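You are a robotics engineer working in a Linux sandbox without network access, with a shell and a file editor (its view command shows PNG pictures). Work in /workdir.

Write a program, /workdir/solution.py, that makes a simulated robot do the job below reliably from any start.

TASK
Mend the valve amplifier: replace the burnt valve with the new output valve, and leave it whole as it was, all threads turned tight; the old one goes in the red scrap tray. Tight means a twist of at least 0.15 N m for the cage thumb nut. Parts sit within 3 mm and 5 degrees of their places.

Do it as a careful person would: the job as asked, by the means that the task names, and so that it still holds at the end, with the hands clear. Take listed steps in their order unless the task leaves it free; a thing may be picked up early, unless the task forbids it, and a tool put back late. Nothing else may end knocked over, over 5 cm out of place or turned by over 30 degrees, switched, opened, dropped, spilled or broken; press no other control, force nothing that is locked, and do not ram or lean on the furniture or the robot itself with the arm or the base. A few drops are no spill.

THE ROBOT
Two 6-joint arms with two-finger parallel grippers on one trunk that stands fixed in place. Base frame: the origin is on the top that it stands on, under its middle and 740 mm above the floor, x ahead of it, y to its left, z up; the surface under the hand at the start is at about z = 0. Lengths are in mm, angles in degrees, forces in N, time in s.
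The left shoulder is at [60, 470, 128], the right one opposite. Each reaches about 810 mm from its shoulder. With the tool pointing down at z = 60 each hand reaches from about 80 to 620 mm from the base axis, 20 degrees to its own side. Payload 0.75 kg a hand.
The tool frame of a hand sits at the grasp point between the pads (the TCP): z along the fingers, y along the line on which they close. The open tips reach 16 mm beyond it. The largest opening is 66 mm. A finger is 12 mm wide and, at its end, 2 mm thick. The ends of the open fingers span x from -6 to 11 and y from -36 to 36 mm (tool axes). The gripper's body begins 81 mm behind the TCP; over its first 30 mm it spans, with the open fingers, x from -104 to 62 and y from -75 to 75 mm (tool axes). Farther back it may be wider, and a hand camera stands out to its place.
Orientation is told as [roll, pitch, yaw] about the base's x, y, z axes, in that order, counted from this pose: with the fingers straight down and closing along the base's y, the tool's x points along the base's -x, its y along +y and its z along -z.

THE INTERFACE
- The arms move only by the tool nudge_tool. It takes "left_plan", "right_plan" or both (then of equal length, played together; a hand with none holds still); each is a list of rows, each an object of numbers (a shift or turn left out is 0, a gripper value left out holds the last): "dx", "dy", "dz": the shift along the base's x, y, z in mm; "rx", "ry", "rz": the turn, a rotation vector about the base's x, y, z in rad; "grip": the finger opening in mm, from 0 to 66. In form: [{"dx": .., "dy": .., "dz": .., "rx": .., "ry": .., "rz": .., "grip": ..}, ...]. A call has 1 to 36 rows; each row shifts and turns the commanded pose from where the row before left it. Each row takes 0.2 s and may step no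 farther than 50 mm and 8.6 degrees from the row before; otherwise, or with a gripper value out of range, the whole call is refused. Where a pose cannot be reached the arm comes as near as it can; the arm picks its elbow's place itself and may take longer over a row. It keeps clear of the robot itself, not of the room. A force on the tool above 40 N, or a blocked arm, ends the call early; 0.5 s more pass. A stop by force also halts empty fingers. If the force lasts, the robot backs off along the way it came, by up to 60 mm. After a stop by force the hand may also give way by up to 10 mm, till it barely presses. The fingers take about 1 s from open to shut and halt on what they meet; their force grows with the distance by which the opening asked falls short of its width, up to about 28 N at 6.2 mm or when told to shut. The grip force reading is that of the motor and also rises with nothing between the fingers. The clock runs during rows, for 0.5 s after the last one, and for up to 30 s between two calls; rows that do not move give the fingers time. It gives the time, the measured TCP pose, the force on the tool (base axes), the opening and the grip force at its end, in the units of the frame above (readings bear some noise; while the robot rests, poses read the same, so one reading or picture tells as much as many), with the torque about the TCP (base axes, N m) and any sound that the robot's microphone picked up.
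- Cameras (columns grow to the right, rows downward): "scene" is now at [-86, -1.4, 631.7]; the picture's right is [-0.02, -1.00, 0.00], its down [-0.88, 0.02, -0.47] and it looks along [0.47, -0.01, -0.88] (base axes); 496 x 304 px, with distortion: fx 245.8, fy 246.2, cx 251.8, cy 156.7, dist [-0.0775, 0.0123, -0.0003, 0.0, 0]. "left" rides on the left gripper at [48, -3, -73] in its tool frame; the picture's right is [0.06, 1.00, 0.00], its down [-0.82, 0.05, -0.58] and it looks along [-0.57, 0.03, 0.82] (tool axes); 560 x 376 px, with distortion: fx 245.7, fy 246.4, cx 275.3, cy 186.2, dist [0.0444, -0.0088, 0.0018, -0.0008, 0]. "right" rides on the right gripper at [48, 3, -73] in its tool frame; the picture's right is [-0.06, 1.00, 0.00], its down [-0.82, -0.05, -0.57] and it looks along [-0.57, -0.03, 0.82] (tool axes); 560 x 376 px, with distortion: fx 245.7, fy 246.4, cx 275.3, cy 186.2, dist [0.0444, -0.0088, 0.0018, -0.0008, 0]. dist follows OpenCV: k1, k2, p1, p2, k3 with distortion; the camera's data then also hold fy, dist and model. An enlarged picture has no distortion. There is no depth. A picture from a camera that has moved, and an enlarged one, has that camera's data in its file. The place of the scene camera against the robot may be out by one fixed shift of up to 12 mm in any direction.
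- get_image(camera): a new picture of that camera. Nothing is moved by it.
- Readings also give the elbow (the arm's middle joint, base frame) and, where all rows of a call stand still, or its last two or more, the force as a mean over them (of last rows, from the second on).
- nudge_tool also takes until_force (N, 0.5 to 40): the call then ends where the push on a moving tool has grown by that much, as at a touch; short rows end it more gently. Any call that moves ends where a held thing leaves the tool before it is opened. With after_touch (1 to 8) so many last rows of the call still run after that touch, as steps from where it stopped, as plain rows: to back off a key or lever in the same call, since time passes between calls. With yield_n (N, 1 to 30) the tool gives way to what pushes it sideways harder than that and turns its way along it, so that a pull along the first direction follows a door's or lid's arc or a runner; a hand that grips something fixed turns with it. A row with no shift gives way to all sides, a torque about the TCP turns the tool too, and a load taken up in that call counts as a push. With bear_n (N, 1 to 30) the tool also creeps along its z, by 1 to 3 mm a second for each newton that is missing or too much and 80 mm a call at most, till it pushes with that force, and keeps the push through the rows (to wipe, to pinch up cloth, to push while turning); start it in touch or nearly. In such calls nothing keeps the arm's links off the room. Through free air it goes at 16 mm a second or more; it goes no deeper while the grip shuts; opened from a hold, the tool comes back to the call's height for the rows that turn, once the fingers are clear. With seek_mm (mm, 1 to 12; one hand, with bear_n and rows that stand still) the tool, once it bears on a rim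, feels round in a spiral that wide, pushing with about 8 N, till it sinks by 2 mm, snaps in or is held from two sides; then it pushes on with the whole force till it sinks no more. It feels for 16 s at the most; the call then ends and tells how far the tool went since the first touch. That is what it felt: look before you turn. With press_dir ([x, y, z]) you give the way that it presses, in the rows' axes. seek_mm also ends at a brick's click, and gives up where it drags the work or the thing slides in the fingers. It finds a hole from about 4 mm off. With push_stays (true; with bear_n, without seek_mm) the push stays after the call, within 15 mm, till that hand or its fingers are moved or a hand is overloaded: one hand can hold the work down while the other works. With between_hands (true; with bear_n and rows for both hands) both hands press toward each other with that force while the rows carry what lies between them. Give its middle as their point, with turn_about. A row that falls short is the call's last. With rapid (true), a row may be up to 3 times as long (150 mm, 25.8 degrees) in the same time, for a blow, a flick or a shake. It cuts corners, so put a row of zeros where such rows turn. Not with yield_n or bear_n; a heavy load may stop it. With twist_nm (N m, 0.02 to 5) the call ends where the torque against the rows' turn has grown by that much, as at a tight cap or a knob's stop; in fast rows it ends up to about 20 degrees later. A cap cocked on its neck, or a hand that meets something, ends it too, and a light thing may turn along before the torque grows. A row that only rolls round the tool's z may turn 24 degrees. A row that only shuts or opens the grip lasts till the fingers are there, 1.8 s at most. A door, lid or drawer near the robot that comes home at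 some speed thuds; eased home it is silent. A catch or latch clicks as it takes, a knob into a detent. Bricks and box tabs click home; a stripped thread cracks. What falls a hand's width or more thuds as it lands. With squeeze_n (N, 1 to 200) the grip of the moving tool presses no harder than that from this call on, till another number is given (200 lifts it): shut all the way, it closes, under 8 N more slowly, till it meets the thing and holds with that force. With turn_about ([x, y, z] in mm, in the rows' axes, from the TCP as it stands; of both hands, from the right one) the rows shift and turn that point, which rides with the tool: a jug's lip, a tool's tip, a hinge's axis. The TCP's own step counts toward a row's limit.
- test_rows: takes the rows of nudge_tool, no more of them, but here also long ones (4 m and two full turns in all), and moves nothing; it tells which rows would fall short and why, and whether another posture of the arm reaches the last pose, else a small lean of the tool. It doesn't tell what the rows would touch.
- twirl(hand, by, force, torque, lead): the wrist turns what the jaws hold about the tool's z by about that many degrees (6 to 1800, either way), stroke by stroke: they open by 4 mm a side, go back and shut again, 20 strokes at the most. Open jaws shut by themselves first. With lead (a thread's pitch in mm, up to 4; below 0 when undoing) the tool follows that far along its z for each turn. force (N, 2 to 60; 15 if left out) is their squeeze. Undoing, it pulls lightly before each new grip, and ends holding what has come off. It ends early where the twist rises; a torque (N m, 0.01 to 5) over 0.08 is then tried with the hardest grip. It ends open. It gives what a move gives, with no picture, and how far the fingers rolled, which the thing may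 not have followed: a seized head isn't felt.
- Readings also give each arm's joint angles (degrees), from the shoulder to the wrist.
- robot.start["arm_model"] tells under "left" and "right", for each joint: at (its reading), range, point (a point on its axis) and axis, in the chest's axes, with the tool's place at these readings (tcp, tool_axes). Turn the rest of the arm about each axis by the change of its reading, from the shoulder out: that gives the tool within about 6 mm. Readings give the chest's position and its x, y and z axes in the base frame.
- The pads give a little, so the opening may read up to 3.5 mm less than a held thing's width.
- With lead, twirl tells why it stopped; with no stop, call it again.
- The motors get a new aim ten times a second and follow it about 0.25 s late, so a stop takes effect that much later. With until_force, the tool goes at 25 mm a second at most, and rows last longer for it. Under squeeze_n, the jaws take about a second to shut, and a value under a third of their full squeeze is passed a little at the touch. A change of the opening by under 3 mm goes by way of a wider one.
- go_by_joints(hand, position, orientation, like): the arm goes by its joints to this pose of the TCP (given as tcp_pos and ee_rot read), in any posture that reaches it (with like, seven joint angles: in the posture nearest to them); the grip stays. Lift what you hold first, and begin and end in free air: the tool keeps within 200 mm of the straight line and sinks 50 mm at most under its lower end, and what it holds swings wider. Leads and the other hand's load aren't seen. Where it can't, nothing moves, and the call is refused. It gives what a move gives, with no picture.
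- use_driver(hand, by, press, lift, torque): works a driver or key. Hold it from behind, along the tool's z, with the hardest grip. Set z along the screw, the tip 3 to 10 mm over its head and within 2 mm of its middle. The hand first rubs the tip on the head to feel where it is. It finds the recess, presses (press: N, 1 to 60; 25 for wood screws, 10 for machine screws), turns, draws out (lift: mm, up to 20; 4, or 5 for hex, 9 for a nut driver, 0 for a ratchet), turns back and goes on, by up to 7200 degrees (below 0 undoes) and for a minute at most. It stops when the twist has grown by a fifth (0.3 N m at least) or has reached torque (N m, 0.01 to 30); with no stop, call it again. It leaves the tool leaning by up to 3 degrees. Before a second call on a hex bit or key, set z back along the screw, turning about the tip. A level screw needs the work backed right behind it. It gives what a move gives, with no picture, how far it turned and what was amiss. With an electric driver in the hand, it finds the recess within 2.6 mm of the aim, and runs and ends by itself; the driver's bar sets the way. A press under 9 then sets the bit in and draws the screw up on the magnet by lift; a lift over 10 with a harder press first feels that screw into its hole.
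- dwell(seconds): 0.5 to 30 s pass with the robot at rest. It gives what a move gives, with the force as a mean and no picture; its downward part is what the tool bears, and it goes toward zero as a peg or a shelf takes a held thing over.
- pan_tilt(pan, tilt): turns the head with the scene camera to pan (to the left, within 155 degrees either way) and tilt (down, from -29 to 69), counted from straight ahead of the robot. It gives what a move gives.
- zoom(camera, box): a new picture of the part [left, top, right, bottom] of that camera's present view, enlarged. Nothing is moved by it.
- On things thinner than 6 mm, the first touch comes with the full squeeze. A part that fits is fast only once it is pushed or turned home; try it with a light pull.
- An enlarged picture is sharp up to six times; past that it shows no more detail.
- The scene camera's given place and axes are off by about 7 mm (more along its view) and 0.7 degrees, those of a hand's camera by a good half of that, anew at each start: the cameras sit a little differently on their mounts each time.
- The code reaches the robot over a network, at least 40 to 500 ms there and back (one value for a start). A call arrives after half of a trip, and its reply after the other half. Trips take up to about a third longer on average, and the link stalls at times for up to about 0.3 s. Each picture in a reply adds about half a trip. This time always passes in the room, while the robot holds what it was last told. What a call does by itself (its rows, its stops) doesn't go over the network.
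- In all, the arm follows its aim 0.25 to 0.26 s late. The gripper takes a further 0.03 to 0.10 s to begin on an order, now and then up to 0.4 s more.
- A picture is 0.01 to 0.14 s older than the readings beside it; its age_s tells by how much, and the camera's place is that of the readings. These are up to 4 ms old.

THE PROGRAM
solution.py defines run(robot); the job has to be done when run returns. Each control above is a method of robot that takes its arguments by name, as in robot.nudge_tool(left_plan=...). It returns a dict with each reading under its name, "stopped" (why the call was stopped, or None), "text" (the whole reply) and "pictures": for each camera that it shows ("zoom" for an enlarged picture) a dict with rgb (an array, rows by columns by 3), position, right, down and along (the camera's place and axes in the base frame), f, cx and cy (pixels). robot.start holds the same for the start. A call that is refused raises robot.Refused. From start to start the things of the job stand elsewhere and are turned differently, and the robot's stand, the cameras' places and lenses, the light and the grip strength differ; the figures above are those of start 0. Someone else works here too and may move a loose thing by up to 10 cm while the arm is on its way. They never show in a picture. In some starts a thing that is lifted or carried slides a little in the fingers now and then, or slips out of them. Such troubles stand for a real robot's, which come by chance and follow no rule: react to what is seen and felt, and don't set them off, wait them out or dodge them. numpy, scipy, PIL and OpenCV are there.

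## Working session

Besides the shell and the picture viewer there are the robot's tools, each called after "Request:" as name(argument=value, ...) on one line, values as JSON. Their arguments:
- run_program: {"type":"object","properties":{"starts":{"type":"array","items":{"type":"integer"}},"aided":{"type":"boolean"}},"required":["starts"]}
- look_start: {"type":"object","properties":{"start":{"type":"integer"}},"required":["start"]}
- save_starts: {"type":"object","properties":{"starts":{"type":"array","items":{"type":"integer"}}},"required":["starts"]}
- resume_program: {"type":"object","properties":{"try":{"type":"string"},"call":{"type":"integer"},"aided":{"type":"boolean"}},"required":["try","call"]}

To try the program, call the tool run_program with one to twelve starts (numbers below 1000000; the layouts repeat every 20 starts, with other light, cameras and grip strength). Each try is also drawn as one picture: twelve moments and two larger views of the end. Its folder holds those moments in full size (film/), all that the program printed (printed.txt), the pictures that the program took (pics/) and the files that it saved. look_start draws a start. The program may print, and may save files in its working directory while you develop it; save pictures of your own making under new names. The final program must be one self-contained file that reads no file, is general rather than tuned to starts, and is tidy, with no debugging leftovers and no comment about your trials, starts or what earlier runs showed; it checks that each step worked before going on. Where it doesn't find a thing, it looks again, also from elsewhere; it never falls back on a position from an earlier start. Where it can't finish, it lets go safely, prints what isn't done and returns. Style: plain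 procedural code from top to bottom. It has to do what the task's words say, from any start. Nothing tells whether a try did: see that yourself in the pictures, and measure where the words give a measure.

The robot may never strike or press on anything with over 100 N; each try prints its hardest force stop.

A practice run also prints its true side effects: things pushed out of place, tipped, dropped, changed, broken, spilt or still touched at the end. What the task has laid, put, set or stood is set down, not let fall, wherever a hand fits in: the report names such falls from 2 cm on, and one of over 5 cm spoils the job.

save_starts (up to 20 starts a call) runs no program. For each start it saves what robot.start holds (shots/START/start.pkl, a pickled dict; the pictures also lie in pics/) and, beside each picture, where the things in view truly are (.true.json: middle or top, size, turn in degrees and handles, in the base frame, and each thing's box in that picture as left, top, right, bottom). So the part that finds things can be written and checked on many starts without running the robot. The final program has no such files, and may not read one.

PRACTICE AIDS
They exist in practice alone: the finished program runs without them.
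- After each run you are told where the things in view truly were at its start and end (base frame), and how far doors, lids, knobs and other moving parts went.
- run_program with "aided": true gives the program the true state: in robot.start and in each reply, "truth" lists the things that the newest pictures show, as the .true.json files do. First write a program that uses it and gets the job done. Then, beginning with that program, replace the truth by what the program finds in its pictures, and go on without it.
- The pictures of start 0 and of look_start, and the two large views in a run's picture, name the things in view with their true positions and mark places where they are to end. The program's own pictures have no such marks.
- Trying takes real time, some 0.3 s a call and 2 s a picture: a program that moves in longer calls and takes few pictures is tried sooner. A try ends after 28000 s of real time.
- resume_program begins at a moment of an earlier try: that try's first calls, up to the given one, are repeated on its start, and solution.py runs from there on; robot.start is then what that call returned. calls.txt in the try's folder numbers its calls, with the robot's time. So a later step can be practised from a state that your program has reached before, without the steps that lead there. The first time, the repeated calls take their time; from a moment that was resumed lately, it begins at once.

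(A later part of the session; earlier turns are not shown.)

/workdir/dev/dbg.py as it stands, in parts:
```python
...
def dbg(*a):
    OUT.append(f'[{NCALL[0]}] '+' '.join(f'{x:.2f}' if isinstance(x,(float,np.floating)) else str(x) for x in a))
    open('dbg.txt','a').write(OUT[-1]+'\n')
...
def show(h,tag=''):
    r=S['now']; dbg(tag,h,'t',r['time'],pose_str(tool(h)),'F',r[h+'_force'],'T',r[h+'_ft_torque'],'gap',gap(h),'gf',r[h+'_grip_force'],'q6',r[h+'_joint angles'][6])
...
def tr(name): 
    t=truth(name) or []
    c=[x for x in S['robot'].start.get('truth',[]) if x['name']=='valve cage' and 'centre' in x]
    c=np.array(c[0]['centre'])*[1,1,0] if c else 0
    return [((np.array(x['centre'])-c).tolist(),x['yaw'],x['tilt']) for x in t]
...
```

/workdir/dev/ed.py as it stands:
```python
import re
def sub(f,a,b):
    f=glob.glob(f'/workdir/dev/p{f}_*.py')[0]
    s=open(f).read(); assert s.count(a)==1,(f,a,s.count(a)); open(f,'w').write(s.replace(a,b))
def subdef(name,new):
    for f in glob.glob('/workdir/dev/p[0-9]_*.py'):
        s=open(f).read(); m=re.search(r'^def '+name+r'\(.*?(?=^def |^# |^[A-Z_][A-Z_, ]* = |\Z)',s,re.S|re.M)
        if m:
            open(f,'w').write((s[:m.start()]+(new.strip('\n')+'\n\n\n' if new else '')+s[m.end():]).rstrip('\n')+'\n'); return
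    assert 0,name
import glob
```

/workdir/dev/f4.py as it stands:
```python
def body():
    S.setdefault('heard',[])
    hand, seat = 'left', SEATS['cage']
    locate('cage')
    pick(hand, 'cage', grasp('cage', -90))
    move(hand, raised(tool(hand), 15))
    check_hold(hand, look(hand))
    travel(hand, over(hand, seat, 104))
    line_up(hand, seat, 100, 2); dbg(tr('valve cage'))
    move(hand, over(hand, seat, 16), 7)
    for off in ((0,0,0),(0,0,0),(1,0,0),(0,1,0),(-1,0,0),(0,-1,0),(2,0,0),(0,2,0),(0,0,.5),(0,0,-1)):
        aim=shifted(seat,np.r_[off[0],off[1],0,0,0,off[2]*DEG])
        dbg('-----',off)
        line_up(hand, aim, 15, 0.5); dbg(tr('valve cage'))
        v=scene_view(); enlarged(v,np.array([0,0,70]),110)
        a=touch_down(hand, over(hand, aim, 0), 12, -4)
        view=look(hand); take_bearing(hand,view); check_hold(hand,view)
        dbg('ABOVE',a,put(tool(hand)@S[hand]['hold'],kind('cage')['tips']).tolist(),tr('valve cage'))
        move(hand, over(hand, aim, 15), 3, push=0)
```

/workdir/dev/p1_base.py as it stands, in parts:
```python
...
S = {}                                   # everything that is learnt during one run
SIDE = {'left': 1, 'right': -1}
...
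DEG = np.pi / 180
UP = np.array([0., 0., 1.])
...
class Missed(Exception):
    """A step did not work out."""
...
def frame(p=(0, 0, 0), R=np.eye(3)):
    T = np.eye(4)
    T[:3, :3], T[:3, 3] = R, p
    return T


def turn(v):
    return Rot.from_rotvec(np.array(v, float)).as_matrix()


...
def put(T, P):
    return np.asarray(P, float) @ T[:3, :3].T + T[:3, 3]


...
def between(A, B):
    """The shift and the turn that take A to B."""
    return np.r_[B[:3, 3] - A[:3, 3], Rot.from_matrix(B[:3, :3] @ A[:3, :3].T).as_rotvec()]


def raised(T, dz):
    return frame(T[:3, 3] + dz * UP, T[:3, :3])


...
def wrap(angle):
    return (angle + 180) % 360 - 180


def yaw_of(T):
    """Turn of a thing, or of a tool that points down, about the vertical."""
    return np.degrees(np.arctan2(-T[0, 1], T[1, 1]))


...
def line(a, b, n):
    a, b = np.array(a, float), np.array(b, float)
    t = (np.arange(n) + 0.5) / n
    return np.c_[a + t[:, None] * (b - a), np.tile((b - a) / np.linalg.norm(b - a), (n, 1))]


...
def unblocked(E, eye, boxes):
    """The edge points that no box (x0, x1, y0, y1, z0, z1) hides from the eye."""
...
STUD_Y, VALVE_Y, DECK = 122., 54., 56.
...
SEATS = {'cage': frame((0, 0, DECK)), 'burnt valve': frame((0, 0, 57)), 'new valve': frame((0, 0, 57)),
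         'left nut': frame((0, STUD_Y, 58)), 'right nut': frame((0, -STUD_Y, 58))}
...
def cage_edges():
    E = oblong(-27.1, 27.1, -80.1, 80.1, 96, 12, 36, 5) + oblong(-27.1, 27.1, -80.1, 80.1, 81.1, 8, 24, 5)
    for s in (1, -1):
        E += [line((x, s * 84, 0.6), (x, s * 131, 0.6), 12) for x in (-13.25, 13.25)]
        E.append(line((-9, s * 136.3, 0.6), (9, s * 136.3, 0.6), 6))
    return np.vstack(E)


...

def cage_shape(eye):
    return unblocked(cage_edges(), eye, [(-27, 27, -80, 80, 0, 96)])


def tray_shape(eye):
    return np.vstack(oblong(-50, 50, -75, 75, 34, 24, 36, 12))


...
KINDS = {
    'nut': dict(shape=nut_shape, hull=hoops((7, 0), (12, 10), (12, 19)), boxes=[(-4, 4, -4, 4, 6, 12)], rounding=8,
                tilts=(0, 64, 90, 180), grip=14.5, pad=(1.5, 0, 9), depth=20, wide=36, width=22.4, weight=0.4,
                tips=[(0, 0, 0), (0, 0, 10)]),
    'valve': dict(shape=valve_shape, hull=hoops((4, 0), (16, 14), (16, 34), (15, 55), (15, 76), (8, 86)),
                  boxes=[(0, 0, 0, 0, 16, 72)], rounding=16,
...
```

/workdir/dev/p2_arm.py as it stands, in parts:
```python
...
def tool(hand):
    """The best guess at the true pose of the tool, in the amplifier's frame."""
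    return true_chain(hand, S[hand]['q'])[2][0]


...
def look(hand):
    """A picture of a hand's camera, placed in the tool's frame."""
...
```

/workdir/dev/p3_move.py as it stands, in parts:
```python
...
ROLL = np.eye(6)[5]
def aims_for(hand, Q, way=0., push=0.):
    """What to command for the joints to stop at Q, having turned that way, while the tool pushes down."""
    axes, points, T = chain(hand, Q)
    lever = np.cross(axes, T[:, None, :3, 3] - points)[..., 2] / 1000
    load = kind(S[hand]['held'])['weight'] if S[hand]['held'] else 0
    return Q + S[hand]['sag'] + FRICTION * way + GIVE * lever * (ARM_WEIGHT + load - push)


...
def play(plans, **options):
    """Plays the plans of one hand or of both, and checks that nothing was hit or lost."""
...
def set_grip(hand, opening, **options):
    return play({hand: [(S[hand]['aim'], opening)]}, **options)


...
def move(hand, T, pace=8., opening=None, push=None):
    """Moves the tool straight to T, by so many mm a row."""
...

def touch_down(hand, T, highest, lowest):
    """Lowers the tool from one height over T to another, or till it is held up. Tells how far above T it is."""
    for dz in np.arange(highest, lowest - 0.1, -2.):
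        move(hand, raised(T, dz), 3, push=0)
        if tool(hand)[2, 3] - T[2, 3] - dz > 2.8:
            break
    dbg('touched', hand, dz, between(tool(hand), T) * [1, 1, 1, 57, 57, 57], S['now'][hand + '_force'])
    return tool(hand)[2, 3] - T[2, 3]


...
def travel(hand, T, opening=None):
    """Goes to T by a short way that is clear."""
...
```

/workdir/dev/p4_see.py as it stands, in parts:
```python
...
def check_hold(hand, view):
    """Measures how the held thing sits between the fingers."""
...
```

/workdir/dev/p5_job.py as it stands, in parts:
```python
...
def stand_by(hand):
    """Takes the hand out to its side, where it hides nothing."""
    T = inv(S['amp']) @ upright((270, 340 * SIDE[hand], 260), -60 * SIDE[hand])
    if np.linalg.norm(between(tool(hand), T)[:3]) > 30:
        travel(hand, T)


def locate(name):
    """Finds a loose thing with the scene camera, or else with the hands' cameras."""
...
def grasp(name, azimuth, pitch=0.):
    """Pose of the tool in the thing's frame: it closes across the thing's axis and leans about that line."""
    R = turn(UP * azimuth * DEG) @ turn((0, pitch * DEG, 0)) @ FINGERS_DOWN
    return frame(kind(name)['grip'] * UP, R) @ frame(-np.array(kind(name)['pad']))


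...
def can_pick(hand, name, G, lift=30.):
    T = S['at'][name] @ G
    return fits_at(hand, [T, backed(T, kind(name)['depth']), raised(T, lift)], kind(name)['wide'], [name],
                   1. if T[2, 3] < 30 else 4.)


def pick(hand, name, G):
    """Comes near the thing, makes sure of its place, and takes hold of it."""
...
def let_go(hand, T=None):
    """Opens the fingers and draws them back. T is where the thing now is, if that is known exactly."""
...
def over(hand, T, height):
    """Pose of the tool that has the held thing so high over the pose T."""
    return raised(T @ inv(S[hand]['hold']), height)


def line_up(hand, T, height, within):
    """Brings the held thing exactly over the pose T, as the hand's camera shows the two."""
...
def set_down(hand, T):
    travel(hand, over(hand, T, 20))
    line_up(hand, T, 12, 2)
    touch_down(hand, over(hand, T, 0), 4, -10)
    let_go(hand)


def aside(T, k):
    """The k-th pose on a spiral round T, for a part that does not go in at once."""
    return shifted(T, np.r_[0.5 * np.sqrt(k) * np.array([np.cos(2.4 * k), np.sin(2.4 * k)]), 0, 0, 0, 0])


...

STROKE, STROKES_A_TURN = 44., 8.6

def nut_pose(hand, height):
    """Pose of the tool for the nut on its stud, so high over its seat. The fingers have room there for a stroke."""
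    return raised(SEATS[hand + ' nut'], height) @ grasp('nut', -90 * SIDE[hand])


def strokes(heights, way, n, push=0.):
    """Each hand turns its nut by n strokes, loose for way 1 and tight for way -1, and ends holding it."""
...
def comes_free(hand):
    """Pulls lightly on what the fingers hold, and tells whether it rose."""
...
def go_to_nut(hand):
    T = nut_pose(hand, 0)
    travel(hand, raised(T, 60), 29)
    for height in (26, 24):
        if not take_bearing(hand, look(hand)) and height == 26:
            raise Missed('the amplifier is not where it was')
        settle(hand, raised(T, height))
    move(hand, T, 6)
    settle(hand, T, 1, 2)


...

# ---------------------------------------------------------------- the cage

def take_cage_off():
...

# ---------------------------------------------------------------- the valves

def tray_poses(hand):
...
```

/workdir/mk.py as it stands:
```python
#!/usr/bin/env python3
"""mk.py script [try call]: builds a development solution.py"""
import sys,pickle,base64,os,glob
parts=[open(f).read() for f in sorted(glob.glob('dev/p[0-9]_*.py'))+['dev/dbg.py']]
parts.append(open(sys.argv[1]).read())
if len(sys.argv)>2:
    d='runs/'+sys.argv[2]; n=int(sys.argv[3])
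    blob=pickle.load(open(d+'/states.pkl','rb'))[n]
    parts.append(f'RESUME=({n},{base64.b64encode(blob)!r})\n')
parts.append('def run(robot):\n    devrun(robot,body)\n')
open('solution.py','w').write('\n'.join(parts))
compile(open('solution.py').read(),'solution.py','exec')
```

View /tmp/m.png

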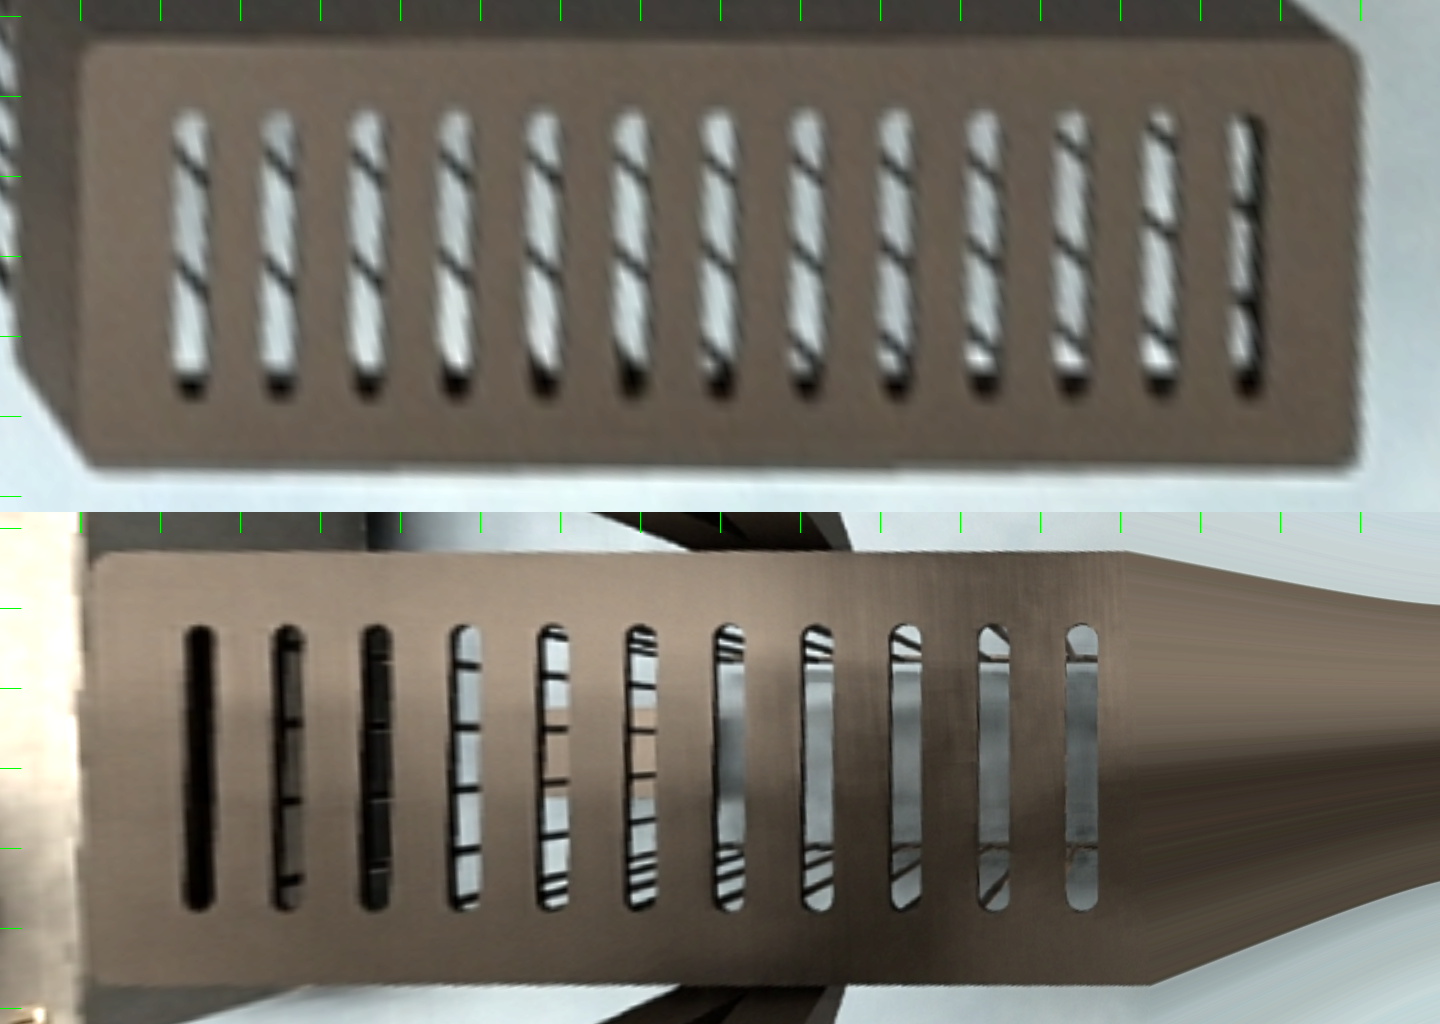

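```bash
cd /workdir; cat > /tmp/e.py <<'E'
exec(open('dev/ed.py').read())
subdef('cage_shape','''
def cage_shape(eye):
    """The cage with the slots in its top; a slot's near edge is the cleaner one."""
    E = [line((-15, y + side, 96), (15, y + side, 96), 6 if side * (eye[1] - y) > 0 else 2)
         for y in span(66, 11) for side in (-2, 2)]
    return unblocked(np.vstack(E + [cage_edges()]), eye, [(-27, 27, -80, 80, 0, 96)])
''')
E
python3 /tmp/e.py; ./mk.py dev/f4.py 018_start0 204
```

```text
(no output)
```

Request:
resume_program(try="018_start0", call=204, aided=true)

```text
start 0: the program ran to its end; ended at 738 s after 198 calls; force stops 0; side effects: va cage is still touched; picture: runs/022_start0/film.png
truly, at the start (base frame, mm): valve cage middle [252.0, 50.0, 104.0], turned -90.0 degrees; output valve middle [252.0, 104.0, 100.0], turned -90.0 degrees; output valve middle [135.0, -181.0, 43.0], turned 143.0 degrees; rectifier valve middle [252.0, -4.0, 100.0], turned -90.0 degrees; cage thumb nut middle [252.0, 172.0, 68.0], turned -90.0 degrees; cage thumb nut middle [252.0, -72.0, 68.0], turned -90.0 degrees; burnt valve middle [252.0, 50.0, 100.0], turned -90.0 degrees; red scrap tray top [345.0, -225.0, 4.0], turned -90.0 degrees; amplifier chassis middle [293.0, 50.0, 62.0], turned -90.0 degrees; scrap tray middle [345.0, -225.0, 17.0], turned -90.0 degrees; valve holder middle [235.0, -270.0, 10.0], turned 0.0 degrees; leaflet middle [595.0, 81.0, 133.0], turned -95.0 degrees
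truly, at the end (base frame, mm): valve cage middle [252.0, 51.0, 119.0], turned -91.0 degrees; output valve middle [252.0, 104.0, 100.0], turned -90.0 degrees; output valve middle [252.0, 50.0, 100.0], turned -89.0 degrees; rectifier valve middle [252.0, -4.0, 100.0], turned -90.0 degrees; cage thumb nut middle [221.0, 260.0, 10.0], turned -94.0 degrees; cage thumb nut middle [183.0, -132.0, 10.0], turned 7.0 degrees; burnt valve middle [343.0, -233.0, 19.0], turned -168.0 degrees; red scrap tray top [345.0, -225.0, 4.0], turned -90.0 degrees; amplifier chassis middle [293.0, 50.0, 62.0], turned -90.0 degrees; valve holder middle [235.0, -270.0, 10.0], turned 0.0 degrees; scrap tray middle [345.0, -225.0, 17.0], turned -90.0 degrees; leaflet middle [595.0, 81.0, 133.0], turned -95.0 degrees
```

```bash
cd /workdir; cut -c1-200 runs/022_start0/dbg.txt | grep -v "hold cage score 0.9"
```

```text
[206] cage at [ 84. 384.   0.] score 0.88 n 278 x [-0.16 -0.04 -0.05] [0.3  0.1  0.06]
[206] travel left 0 [[65.0, 332.0, 150.0]] ends [140.7   38.98]
[208] bearing left score 0.74 n 187 x [ 0.12 -0.2  -0.2 ] [0.04 0.02 0.05]
[208] sight cage score 0.79 n 163 x [ 0.28 -1.8  -0.35] [-0.6  -0.   -0.24]
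[209] settled left 1 0.58 [ 0.45  0.08  1.27 -0.24 -0.23  0.37]
[210] bearing left score 0.66 n 154 x [-0.   -0.14 -0.1 ] [-0.01  0.03  0.01]
[210] sight cage score 0.84 n 161 x [0.02 0.11 0.28] [ 0.07 -0.01 -0.  ]
[211] settled left 1 0.50 [ 0.48  0.   -0.99  0.04  0.16 -0.02]
[212] settled left 0 0.78 [-0.28 -0.68  0.36 -0.1  -0.09 -0.11]
[213] shut left t 497.60 [ 65.06 332.38  92.7 ] tilt [-0.02  0.06] yaw -90.1 F [-1.0, 0.8, 3.6] T [-0.12, -0.24, -0.01] gap 53.70 gf 27.80 q6 -73.20
[215] hold cage score 0.84 n 147 x [ 0.27  0.04 -0.12] [ 0.07 -0.13 -0.09]
[215] travel left 25 [[-5.0, 263.0, 253.0], [-0.0, 1.0, 253.0]] ends [14.13 26.3 ]
[217] bearing left score 0.87 n 50 x [-0.11  0.37 -0.11] [ 0.06 -0.01  0.  ]
[217] hold cage score 0.86 n 147 x [ 0.12 -0.    0.07] [0.05 0.24 0.03]
[217] settled left 0 1.36 [-0.26  0.42 -5.88 -0.36  0.06 -0.06]
[217] [([-64.0, -332.0, 209.0], -90.0, 1)]
[218] ----- (0, 0, 0)
[219] bearing left score 0.70 n 82 x [0.16 0.12 0.48] [0.03 0.01 0.  ]
[219] hold cage score 0.83 n 147 x [-0.06  0.06 -0.01] [-0.07 -0.04 -0.09]
[224] settled left 5 0.47 [ 0.32 -0.24 -0.12  0.   -0.03  0.02]
[224] [([-64.0, -331.0, 119.0], -90.0, 0)]
[230] touched left 6.00 [-0.1   0.49 -9.83  0.22  0.07  0.25] [1.7, -2.0, 2.2]
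[231] bearing left score 0.70 n 80 x [-0.05  0.01  0.23] [ 0.01  0.03 -0.01]
[231] hold cage score 0.83 n 147 x [-0.01 -0.04  0.03] [-0.01  0.03  0.05]
[231] ABOVE 9.83 [[0.8892277456682488, 121.23293239094667, 65.18477200445449], [-0.3872545251692937, -122.76189284777718, 66.13126539420281]] [([-64.0, -332.0, 114.0], -90.0, 0)]
[232] ----- (0, 0, 0)
[233] bearing left score 0.73 n 83 x [-0.17  0.03  0.08] [ 0.03  0.04 -0.03]
[233] hold cage score 0.84 n 147 x [ 0.01  0.03 -0.01] [ 0.    0.02 -0.02]
[238] settled left 5 0.48 [-0.18 -0.25 -0.45  0.1   0.04  0.11]
[238] [([-64.0, -331.0, 120.0], -90.0, 0)]
[245] touched left 4.00 [-0.29 -0.1  -6.83  0.3   0.23 -0.09] [-0.6, 2.1, -1.8]
[246] bearing left score 0.71 n 79 x [-0.03 -0.04  0.2 ] [ 0.03  0.02 -0.01]
[246] hold cage score 0.83 n 147 x [-0.01 -0.    0.01] [0.01 0.   0.  ]
[246] ABOVE 6.83 [[0.7181767310016132, 121.55562278390966, 61.787013838311275], [0.7190902899116813, -122.44021154697575, 63.212786730642314]] [([-64.0, -331.0, 111.0], -90.0, 0)]
[247] ----- (1, 0, 0)
[248] bearing left score 0.78 n 78 x [-0.08 -0.01  0.09] [ 0.03  0.02 -0.  ]
[248] hold cage score 0.84 n 147 x [ 0.01  0.01 -0.03] [-0.04 -0.02 -0.02]
[251] settled left 3 0.41 [ 0.27 -0.44 -1.1   0.17  0.   -0.02]
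[251] [([-63.0, -331.0, 121.0], -90.0, 0)]
[254] touched left 12.00 [ -0.55   0.55 -15.19   0.38   0.19  -0.03] [0.0, -1.7, 1.9]
[255] bearing left score 0.73 n 85 x [0.04 0.04 0.11] [ 0.01 -0.    0.  ]
[255] hold cage score 0.84 n 147 x [-0.   -0.02  0.03] [0.06 0.05 0.04]
[255] ABOVE 15.19 [[1.9693907574356677, 121.0653930458076, 70.53912973057282], [1.7996258975826849, -122.93216000843417, 71.61861267847735]] [([-62.0, -332.0, 120.0], -90.0, 0)]
[256] ----- (0, 1, 0)
[257] bearing left score 0.75 n 86 x [-0.04  0.03  0.06] [ 0.02  0.01 -0.  ]
[257] hold cage score 0.86 n 147 x [-0.01 -0.01  0.01] [0.03 0.01 0.01]
[262] settled left 5 0.38 [-0.15 -0.16 -0.05 -0.07  0.03  0.03]
[263] bearing left score 0.78 n 78 x [0.06 0.06 0.1 ] [ 0.02 -0.01  0.  ]
[263] hold cage score 0.86 n 147 x [ 0.02  0.02 -0.02] [-0.03 -0.02 -0.03]
[265] settled left 2 0.42 [-0.09 -0.33 -0.2  -0.03  0.05 -0.  ]
[265] [([-64.0, -329.0, 120.0], -90.0, 0)]
[271] touched left 6.00 [-0.21  0.41 -8.82  0.27  0.14  0.02] [1.3, -2.4, 1.9]
[272] bearing left score 0.79 n 75 x [-0.16 -0.12 -0.01] [ 0.01  0.03 -0.01]
[272] hold cage score 0.84 n 147 x [-0.01 -0.02  0.01] [-0.01 -0.01  0.  ]
[272] ABOVE 8.82 [[0.6955285224616766, 122.26058359851696, 64.1026269471649], [0.6104366439265959, -121.73719947305686, 65.13926359007301]] [([-64.0, -330.0, 113.0], -90.0, 0)]
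[273] ----- (-1, 0, 0)
[274] bearing left score 0.79 n 79 x [0.06 0.02 0.13] [ 0.02 -0.01 -0.  ]
[274] hold cage score 0.85 n 147 x [ 0.01  0.01 -0.01] [-0.    0.03  0.  ]
[280] settled left 5 1.11 [-0.1   0.77 -0.04  0.16  0.06  0.09]
[281] bearing left score 0.76 n 83 x [-0.08  0.05  0.06] [0.02 0.01 0.  ]
[281] hold cage score 0.85 n 147 x [ 0.01  0.01 -0.01] [ 0.01  0.01 -0.01]
[283] settled left 2 0.45 [ 0.32 -0.17 -0.18  0.05 -0.04 -0.02]
[283] [([-65.0, -331.0, 120.0], -90.0, 0)]
[294] touched left -4.00 [-0.71  0.72  0.64  0.26  0.17  0.02] [1.3, -3.9, 8.0]
[295] bearing left score 0.75 n 75 x [-0.09  0.01  0.05] [0.03 0.03 0.  ]
[295] hold cage score 0.83 n 147 x [-0.11 -0.03  0.09] [-0.    0.02  0.03]
[295] ABOVE -0.64 [[0.22788475277186537, 120.77558740355627, 54.610216474526425], [-0.36184129150696986, -123.22061494174761, 55.83719009371791]] [([-64.0, -332.0, 104.0], -90.0, 0)]
[296] ----- (0, -1, 0)
[297] bearing left score 0.76 n 81 x [ 0.19 -0.13  0.18] [ 0.01 -0.02 -0.01]
[297] hold cage score 0.81 n 147 x [ 0.09  0.02 -0.07] [-0.   -0.02 -0.03]
[303] settled left 5 1.37 [-0.72  0.53 -0.11  0.07  0.15 -0.11]
[304] bearing left score 0.76 n 83 x [-0.01  0.06  0.08] [0.02 0.01 0.01]
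[304] hold cage score 0.87 n 147 x [ 0.01  0.   -0.01] [0.07 0.04 0.01]
[309] settled left 5 0.22 [ 0.04 -0.07  0.5  -0.06  0.    0.01]
[309] [([-64.0, -332.0, 119.0], -90.0, 0)]
[315] touched left 6.00 [-0.28  0.36 -9.01  0.14  0.1   0.04] [1.0, -1.5, 4.5]
[316] bearing left score 0.76 n 80 x [-0.06  0.04  0.04] [0.02 0.02 0.01]
[316] hold cage score 0.84 n 147 x [-0.02 -0.01  0.01] [-0.04 -0.08  0.  ]
[316] ABOVE 9.01 [[0.6566270192423094, 120.18016061446369, 64.60098867997574], [0.3358715357609682, -123.81767261055256, 65.57797251658026]] [([-64.0, -333.0, 114.0], -90.0, 0)]
[317] ----- (2, 0, 0)
[318] bearing left score 0.76 n 83 x [-0.06 -0.1   0.05] [ 0.    0.01 -0.  ]
[318] hold cage score 0.86 n 147 x [ 0.03  0.01 -0.01] [-0.06 -0.05 -0.  ]
[324] settled left 5 0.60 [ 0.15  0.43 -0.13  0.09  0.03  0.02]
[325] bearing left score 0.74 n 85 x [-0.04  0.03  0.06] [0. 0. 0.]
[325] hold cage score 0.85 n 147 x [ 0.01 -0.01 -0.  ] [0.06 0.01 0.01]
[326] settled left 1 0.46 [-0.07  0.33 -0.12  0.08 -0.03  0.03]
[326] [([-62.0, -331.0, 120.0], -90.0, 0)]
[337] touched left -4.00 [ 0.69  0.66  0.83  0.26 -0.22 -0.04] [0.4, -2.7, 7.2]
[338] bearing left score 0.78 n 75 x [ 0.05 -0.04  0.1 ] [ 0.02  0.02 -0.  ]
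[338] hold cage score 0.82 n 147 x [-0.08 -0.01  0.04] [-0.07 -0.06 -0.01]
[338] ABOVE -0.83 [[1.1525923721377416, 120.82170201533665, 54.19253103985254], [1.2009140318470732, -123.17427551461915, 55.592750386416085]] [([-63.0, -332.0, 104.0], -90.0, 0)]
[339] ----- (0, 2, 0)
[340] bearing left score 0.77 n 81 x [0.03 0.07 0.12] [ 0.03 -0.   -0.  ]
[340] hold cage score 0.83 n 147 x [ 0.08  0.02 -0.05] [ 0.02 -0.02 -0.02]
[346] settled left 5 1.49 [-0.47  0.59 -0.63  0.27  0.21 -0.12]
[347] bearing left score 0.78 n 79 x [-0.11 -0.01  0.02] [0.   0.01 0.  ]
[347] hold cage score 0.84 n 147 x [-0.01 -0.01  0.01] [0.03 0.02 0.02]
[349] settled left 2 0.41 [ 0.13 -0.17 -1.43 -0.06  0.09  0.03]
[349] [([-64.0, -329.0, 121.0], -90.0, 0)]
[360] touched left -4.00 [-0.12  0.85  0.95  0.34  0.19 -0.06] [2.4, -5.8, 8.1]
[361] bearing left score 0.82 n 69 x [-0.06  0.14  0.05] [0.03 0.02 0.01]
[361] hold cage score 0.81 n 147 x [-0.06 -0.    0.04] [-0.07  0.04 -0.02]
[361] ABOVE -0.95 [[0.5401254451099878, 122.45057090488295, 54.07565475850862], [0.6889778662344547, -121.54492152733393, 55.55129554022429]] [([-64.0, -330.0, 104.0], -90.0, 0)]
[362] ----- (0, 0, 0.5)
[363] bearing left score 0.82 n 78 x [-0.04 -0.06  0.08] [ 0.02  0.01 -0.  ]
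[363] hold cage score 0.82 n 147 x [ 0.04  0.01 -0.06] [ 0.06 -0.01  0.01]
[367] settled left 4 0.29 [ 0.1  -0.06  0.22 -0.1  -0.01  0.02]
[368] bearing left score 0.76 n 82 x [-0.07  0.09  0.04] [0.02 0.   0.01]
[368] hold cage score 0.85 n 147 x [-0.03 -0.01  0.04] [ 0.07  0.04 -0.  ]
[368] settled left 0 0.49 [ 0.09 -0.24  0.35 -0.11 -0.    0.05]
[368] [([-64.0, -331.0, 120.0], -90.0, 0)]
[379] touched left -4.00 [0.02 0.05 1.   0.48 0.22 0.04] [3.5, -6.6, 10.2]
[380] bearing left score 0.78 n 75 x [0.06 0.08 0.2 ] [0.03 0.01 0.01]
[380] hold cage score 0.81 n 147 x [-0.05 -0.    0.03] [-0.02  0.14  0.02]
[380] ABOVE -1.00 [[-0.22114887240642234, 121.2694746519069, 54.17482999447391], [1.3966918974317062, -122.72076167000532, 55.640152764682014]] [([-64.0, -331.0, 104.0], -90.0, 0)]
[381] ----- (0, 0, -1)
[382] bearing left score 0.77 n 82 x [-0.   -0.12  0.05] [ 0.01 -0.   -0.01]
[382] hold cage score 0.87 n 147 x [ 0.04  0.01 -0.04] [ 0.06 -0.06 -0.01]
[388] settled left 5 0.77 [-0.36 -0.37 -0.07 -0.12  0.03 -0.05]
[389] bearing left score 0.77 n 84 x [ 0.04 -0.1   0.07] [ 0.01  0.   -0.02]
[389] hold cage score 0.84 n 147 x [ 0.03  0.   -0.02] [0.   0.02 0.01]
[394] settled left 5 0.45 [ 0.14 -0.24  0.06 -0.04 -0.08  0.03]
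[394] [([-65.0, -331.0, 120.0], -91.0, 0)]
[400] touched left 6.00 [ 0.61  0.12 -9.29  0.55 -0.02 -0.26] [1.6, -5.5, 10.1]
[401] bearing left score 0.76 n 80 x [-0.08  0.08 -0.01] [0.02 0.02 0.01]
[401] hold cage score 0.83 n 147 x [ 0.02 -0.01 -0.02] [ 0.01 -0.17 -0.01]
[401] ABOVE 9.29 [[1.1226398430319964, 120.62954328327315, 63.77015386603893], [-2.2084063032290677, -123.33071984817163, 66.65010949202781]] [([-65.0, -332.0, 114.0], -91.0, 0)]
```

```bash
cd /workdir; cat > /tmp/e.py <<'E'
exec(open('dev/ed.py').read())
subdef('touch_down','''
def touch_down(hand, T, heights):
    """Lowers the tool to these heights over T in turn, till it is held up. Tells how far above T it is."""
    for height in heights:
        move(hand, raised(T, height), 2, push=0)
        if tool(hand)[2, 3] - T[2, 3] - height > 5:
            break
    dbg('touched', hand, height, between(tool(hand), T) * [1, 1, 1, 57, 57, 57], S['now'][hand + '_force'])
    return tool(hand)[2, 3] - T[2, 3]
''')
sub(5,"touch_down(hand, over(hand, T, 0), 4, -10)","touch_down(hand, over(hand, T, 0), (-2, -5, -8))")
sub(5,"""# ---------------------------------------------------------------- the cage
""",'''def start_thread(hand):
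    """Sets the held nut on its stud and gives it a first turn, till a light pull no longer lifts it."""
    H, name = S[hand], hand + ' nut'
    seat = SEATS[name]
    H['hold'] = H['hold'] @ frame(R=turn(UP * DEG * (yaw_of(over(hand, seat, 0)) + 90 * SIDE[hand] - STROKE / 2)))
    travel(hand, over(hand, seat, 22))
    for k in range(10):
        line_up(hand, aside(seat, k), 13, 0.5)
        dbg(tr('cage thumb nut'))
        touch_down(hand, over(hand, aside(seat, k), 0), (7, 3))
        q = S[hand]['q']
        turned = q - ROLL * SIDE[hand] * STROKE * DEG
        play({hand: [(aim, None) for aim in aims_for(hand, np.array([q, q, turned, turned]), push=12)]})
        show(hand, 'first turn'); dbg(tr('cage thumb nut'))
        if not comes_free(hand):
            S['at'][name], H['held'], H['nut_height'] = seat, None, 6.
            return
        move(hand, over(hand, seat, 15))
    raise Missed(f'the {name} does not take the thread')


def put_nut_on(hand):
    name = hand + ' nut'
    if not S[hand]['held']:
        locate(name)
        for azimuth in sorted(range(-180, 180, 15), key=lambda a: abs(wrap(a + 90 * SIDE[hand]))):
            G = grasp(name, azimuth - yaw_of(S['at'][name]))
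            if can_pick(hand, name, G):
                break
        else:
            raise Missed(f'the {name} is out of reach')
        pick(hand, name, G)
        move(hand, raised(tool(hand), 15))
        check_hold(hand, look(hand))
    start_thread(hand)


def tighten_nuts():
    """Both hands turn their nuts down, till the twist has been high at the end of three strokes running."""
    twists = {hand: [0.] * 3 for hand in SIDE}
    for _ in range(60):
        hands = [hand for hand in SIDE if min(twists[hand][-3:]) < TIGHT]
        if not hands:
            return
        n = 3 if min(S[hand]['nut_height'] for hand in hands) > 0.6 else 1
        strokes({hand: max(S[hand]['nut_height'], 0) for hand in hands}, -1, n)
        for hand in hands:
            S[hand]['nut_height'] -= n / STROKES_A_TURN
            twists[hand].append(S['now'][hand + '_ft_torque'][2])
        dbg(tr('cage thumb nut'))
    raise Missed('a thumb nut does not come tight')


# ---------------------------------------------------------------- the cage
''')
sub(5,"STROKE, STROKES_A_TURN = 44., 8.6","STROKE, STROKES_A_TURN, TIGHT = 44., 8.6, 0.26")
sub(5,"""# ---------------------------------------------------------------- the valves
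""",'''def put_cage_back():
    hand, seat = 'left', SEATS['cage']
    if not S[hand]['held']:
        locate('cage')
        pick(hand, 'cage', grasp('cage', -90))
        move(hand, raised(tool(hand), 15))
        check_hold(hand, look(hand))
    travel(hand, over(hand, seat, 104))
    line_up(hand, seat, 100, 2)
    move(hand, over(hand, seat, 16), 7)
    for k in range(14):
        line_up(hand, aside(seat, k), 15, 0.6)
        if touch_down(hand, over(hand, aside(seat, k), 0), (8, 3, -3)) < 3:
            check_hold(hand, look(hand))
            dbg(put(tool(hand) @ S[hand]['hold'], KINDS['cage']['tips']), tr('valve cage'))
            if put(tool(hand) @ S[hand]['hold'], KINDS['cage']['tips'])[:, 2].max() < DECK + 4:
                return let_go(hand, seat)
        move(hand, over(hand, seat, 15), 3, push=0)
    raise Missed('the cage does not go over its studs')


# ---------------------------------------------------------------- the valves
''')
E
python3 /tmp/e.py; cat > dev/f5.py <<'E'
def body():
    put_cage_back()
    for hand in SIDE:
        put_nut_on(hand)
        strokes({hand:6.},-1,3); S[hand]['nut_height']-=.35
        set_grip(hand,29); move(hand,raised(tool(hand),30))
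    for hand in SIDE: go_to_nut(hand)
    tighten_nuts()
    for hand in SIDE:
        set_grip(hand,29); move(hand,nut_pose(hand,30)); stand_by(hand)
E
sed -i "s/    c=\[x for x in S\['robot'\].start.get('truth',\[\]) if x\['name'\]=='valve cage' and 'centre' in x\]/    c=truth('amplifier chassis') or [x for x in S['robot'].start.get('truth',[]) if x['name']=='amplifier chassis']/; s/    c=np.array(c\[0\]\['centre'\])\*\[1,1,0\] if c else 0/    c=np.array(c[0]['centre'])*[1,1,0]-[41,0,0] if c else 0/" dev/dbg.py
python3 - <<'E'
exec(open('/workdir/dev/ed.py').read())
sub(5,"    T = nut_pose(hand, 0)\n    travel","    T = nut_pose(hand, max(S[hand]['nut_height'], 0))\n    travel")
E
./mk.py dev/f5.py 018_start0 204
```

```text
(no output)
```

Request:
resume_program(try="018_start0", call=204, aided=true)

```text
start 0: the program ran to its end; ended at 863 s after 146 calls; force stops 0; side effects: none; picture: runs/023_start0/film.png
truly, at the start (base frame, mm): valve cage middle [252.0, 50.0, 104.0], turned -90.0 degrees; output valve middle [252.0, 104.0, 100.0], turned -90.0 degrees; output valve middle [135.0, -181.0, 43.0], turned 143.0 degrees; rectifier valve middle [252.0, -4.0, 100.0], turned -90.0 degrees; cage thumb nut middle [252.0, 172.0, 68.0], turned -90.0 degrees; cage thumb nut middle [252.0, -72.0, 68.0], turned -90.0 degrees; burnt valve middle [252.0, 50.0, 100.0], turned -90.0 degrees; red scrap tray top [345.0, -225.0, 4.0], turned -90.0 degrees; amplifier chassis middle [293.0, 50.0, 62.0], turned -90.0 degrees; scrap tray middle [345.0, -225.0, 17.0], turned -90.0 degrees; valve holder middle [235.0, -270.0, 10.0], turned 0.0 degrees; leaflet middle [595.0, 81.0, 133.0], turned -95.0 degrees
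truly, at the end (base frame, mm): valve cage middle [252.0, 50.0, 104.0], turned -90.0 degrees; output valve middle [252.0, 104.0, 100.0], turned -90.0 degrees; output valve middle [252.0, 50.0, 100.0], turned -89.0 degrees; rectifier valve middle [252.0, -4.0, 100.0], turned -90.0 degrees; cage thumb nut middle [252.0, 172.0, 67.0], turned -106.0 degrees; cage thumb nut middle [252.0, -72.0, 67.0], turned -3.0 degrees; burnt valve middle [343.0, -233.0, 19.0], turned -168.0 degrees; red scrap tray top [345.0, -225.0, 4.0], turned -90.0 degrees; valve holder middle [235.0, -270.0, 10.0], turned 0.0 degrees; scrap tray middle [345.0, -225.0, 17.0], turned -90.0 degrees; amplifier chassis middle [293.0, 50.0, 62.0], turned -90.0 degrees; leaflet middle [595.0, 81.0, 133.0], turned -95.0 degrees
```

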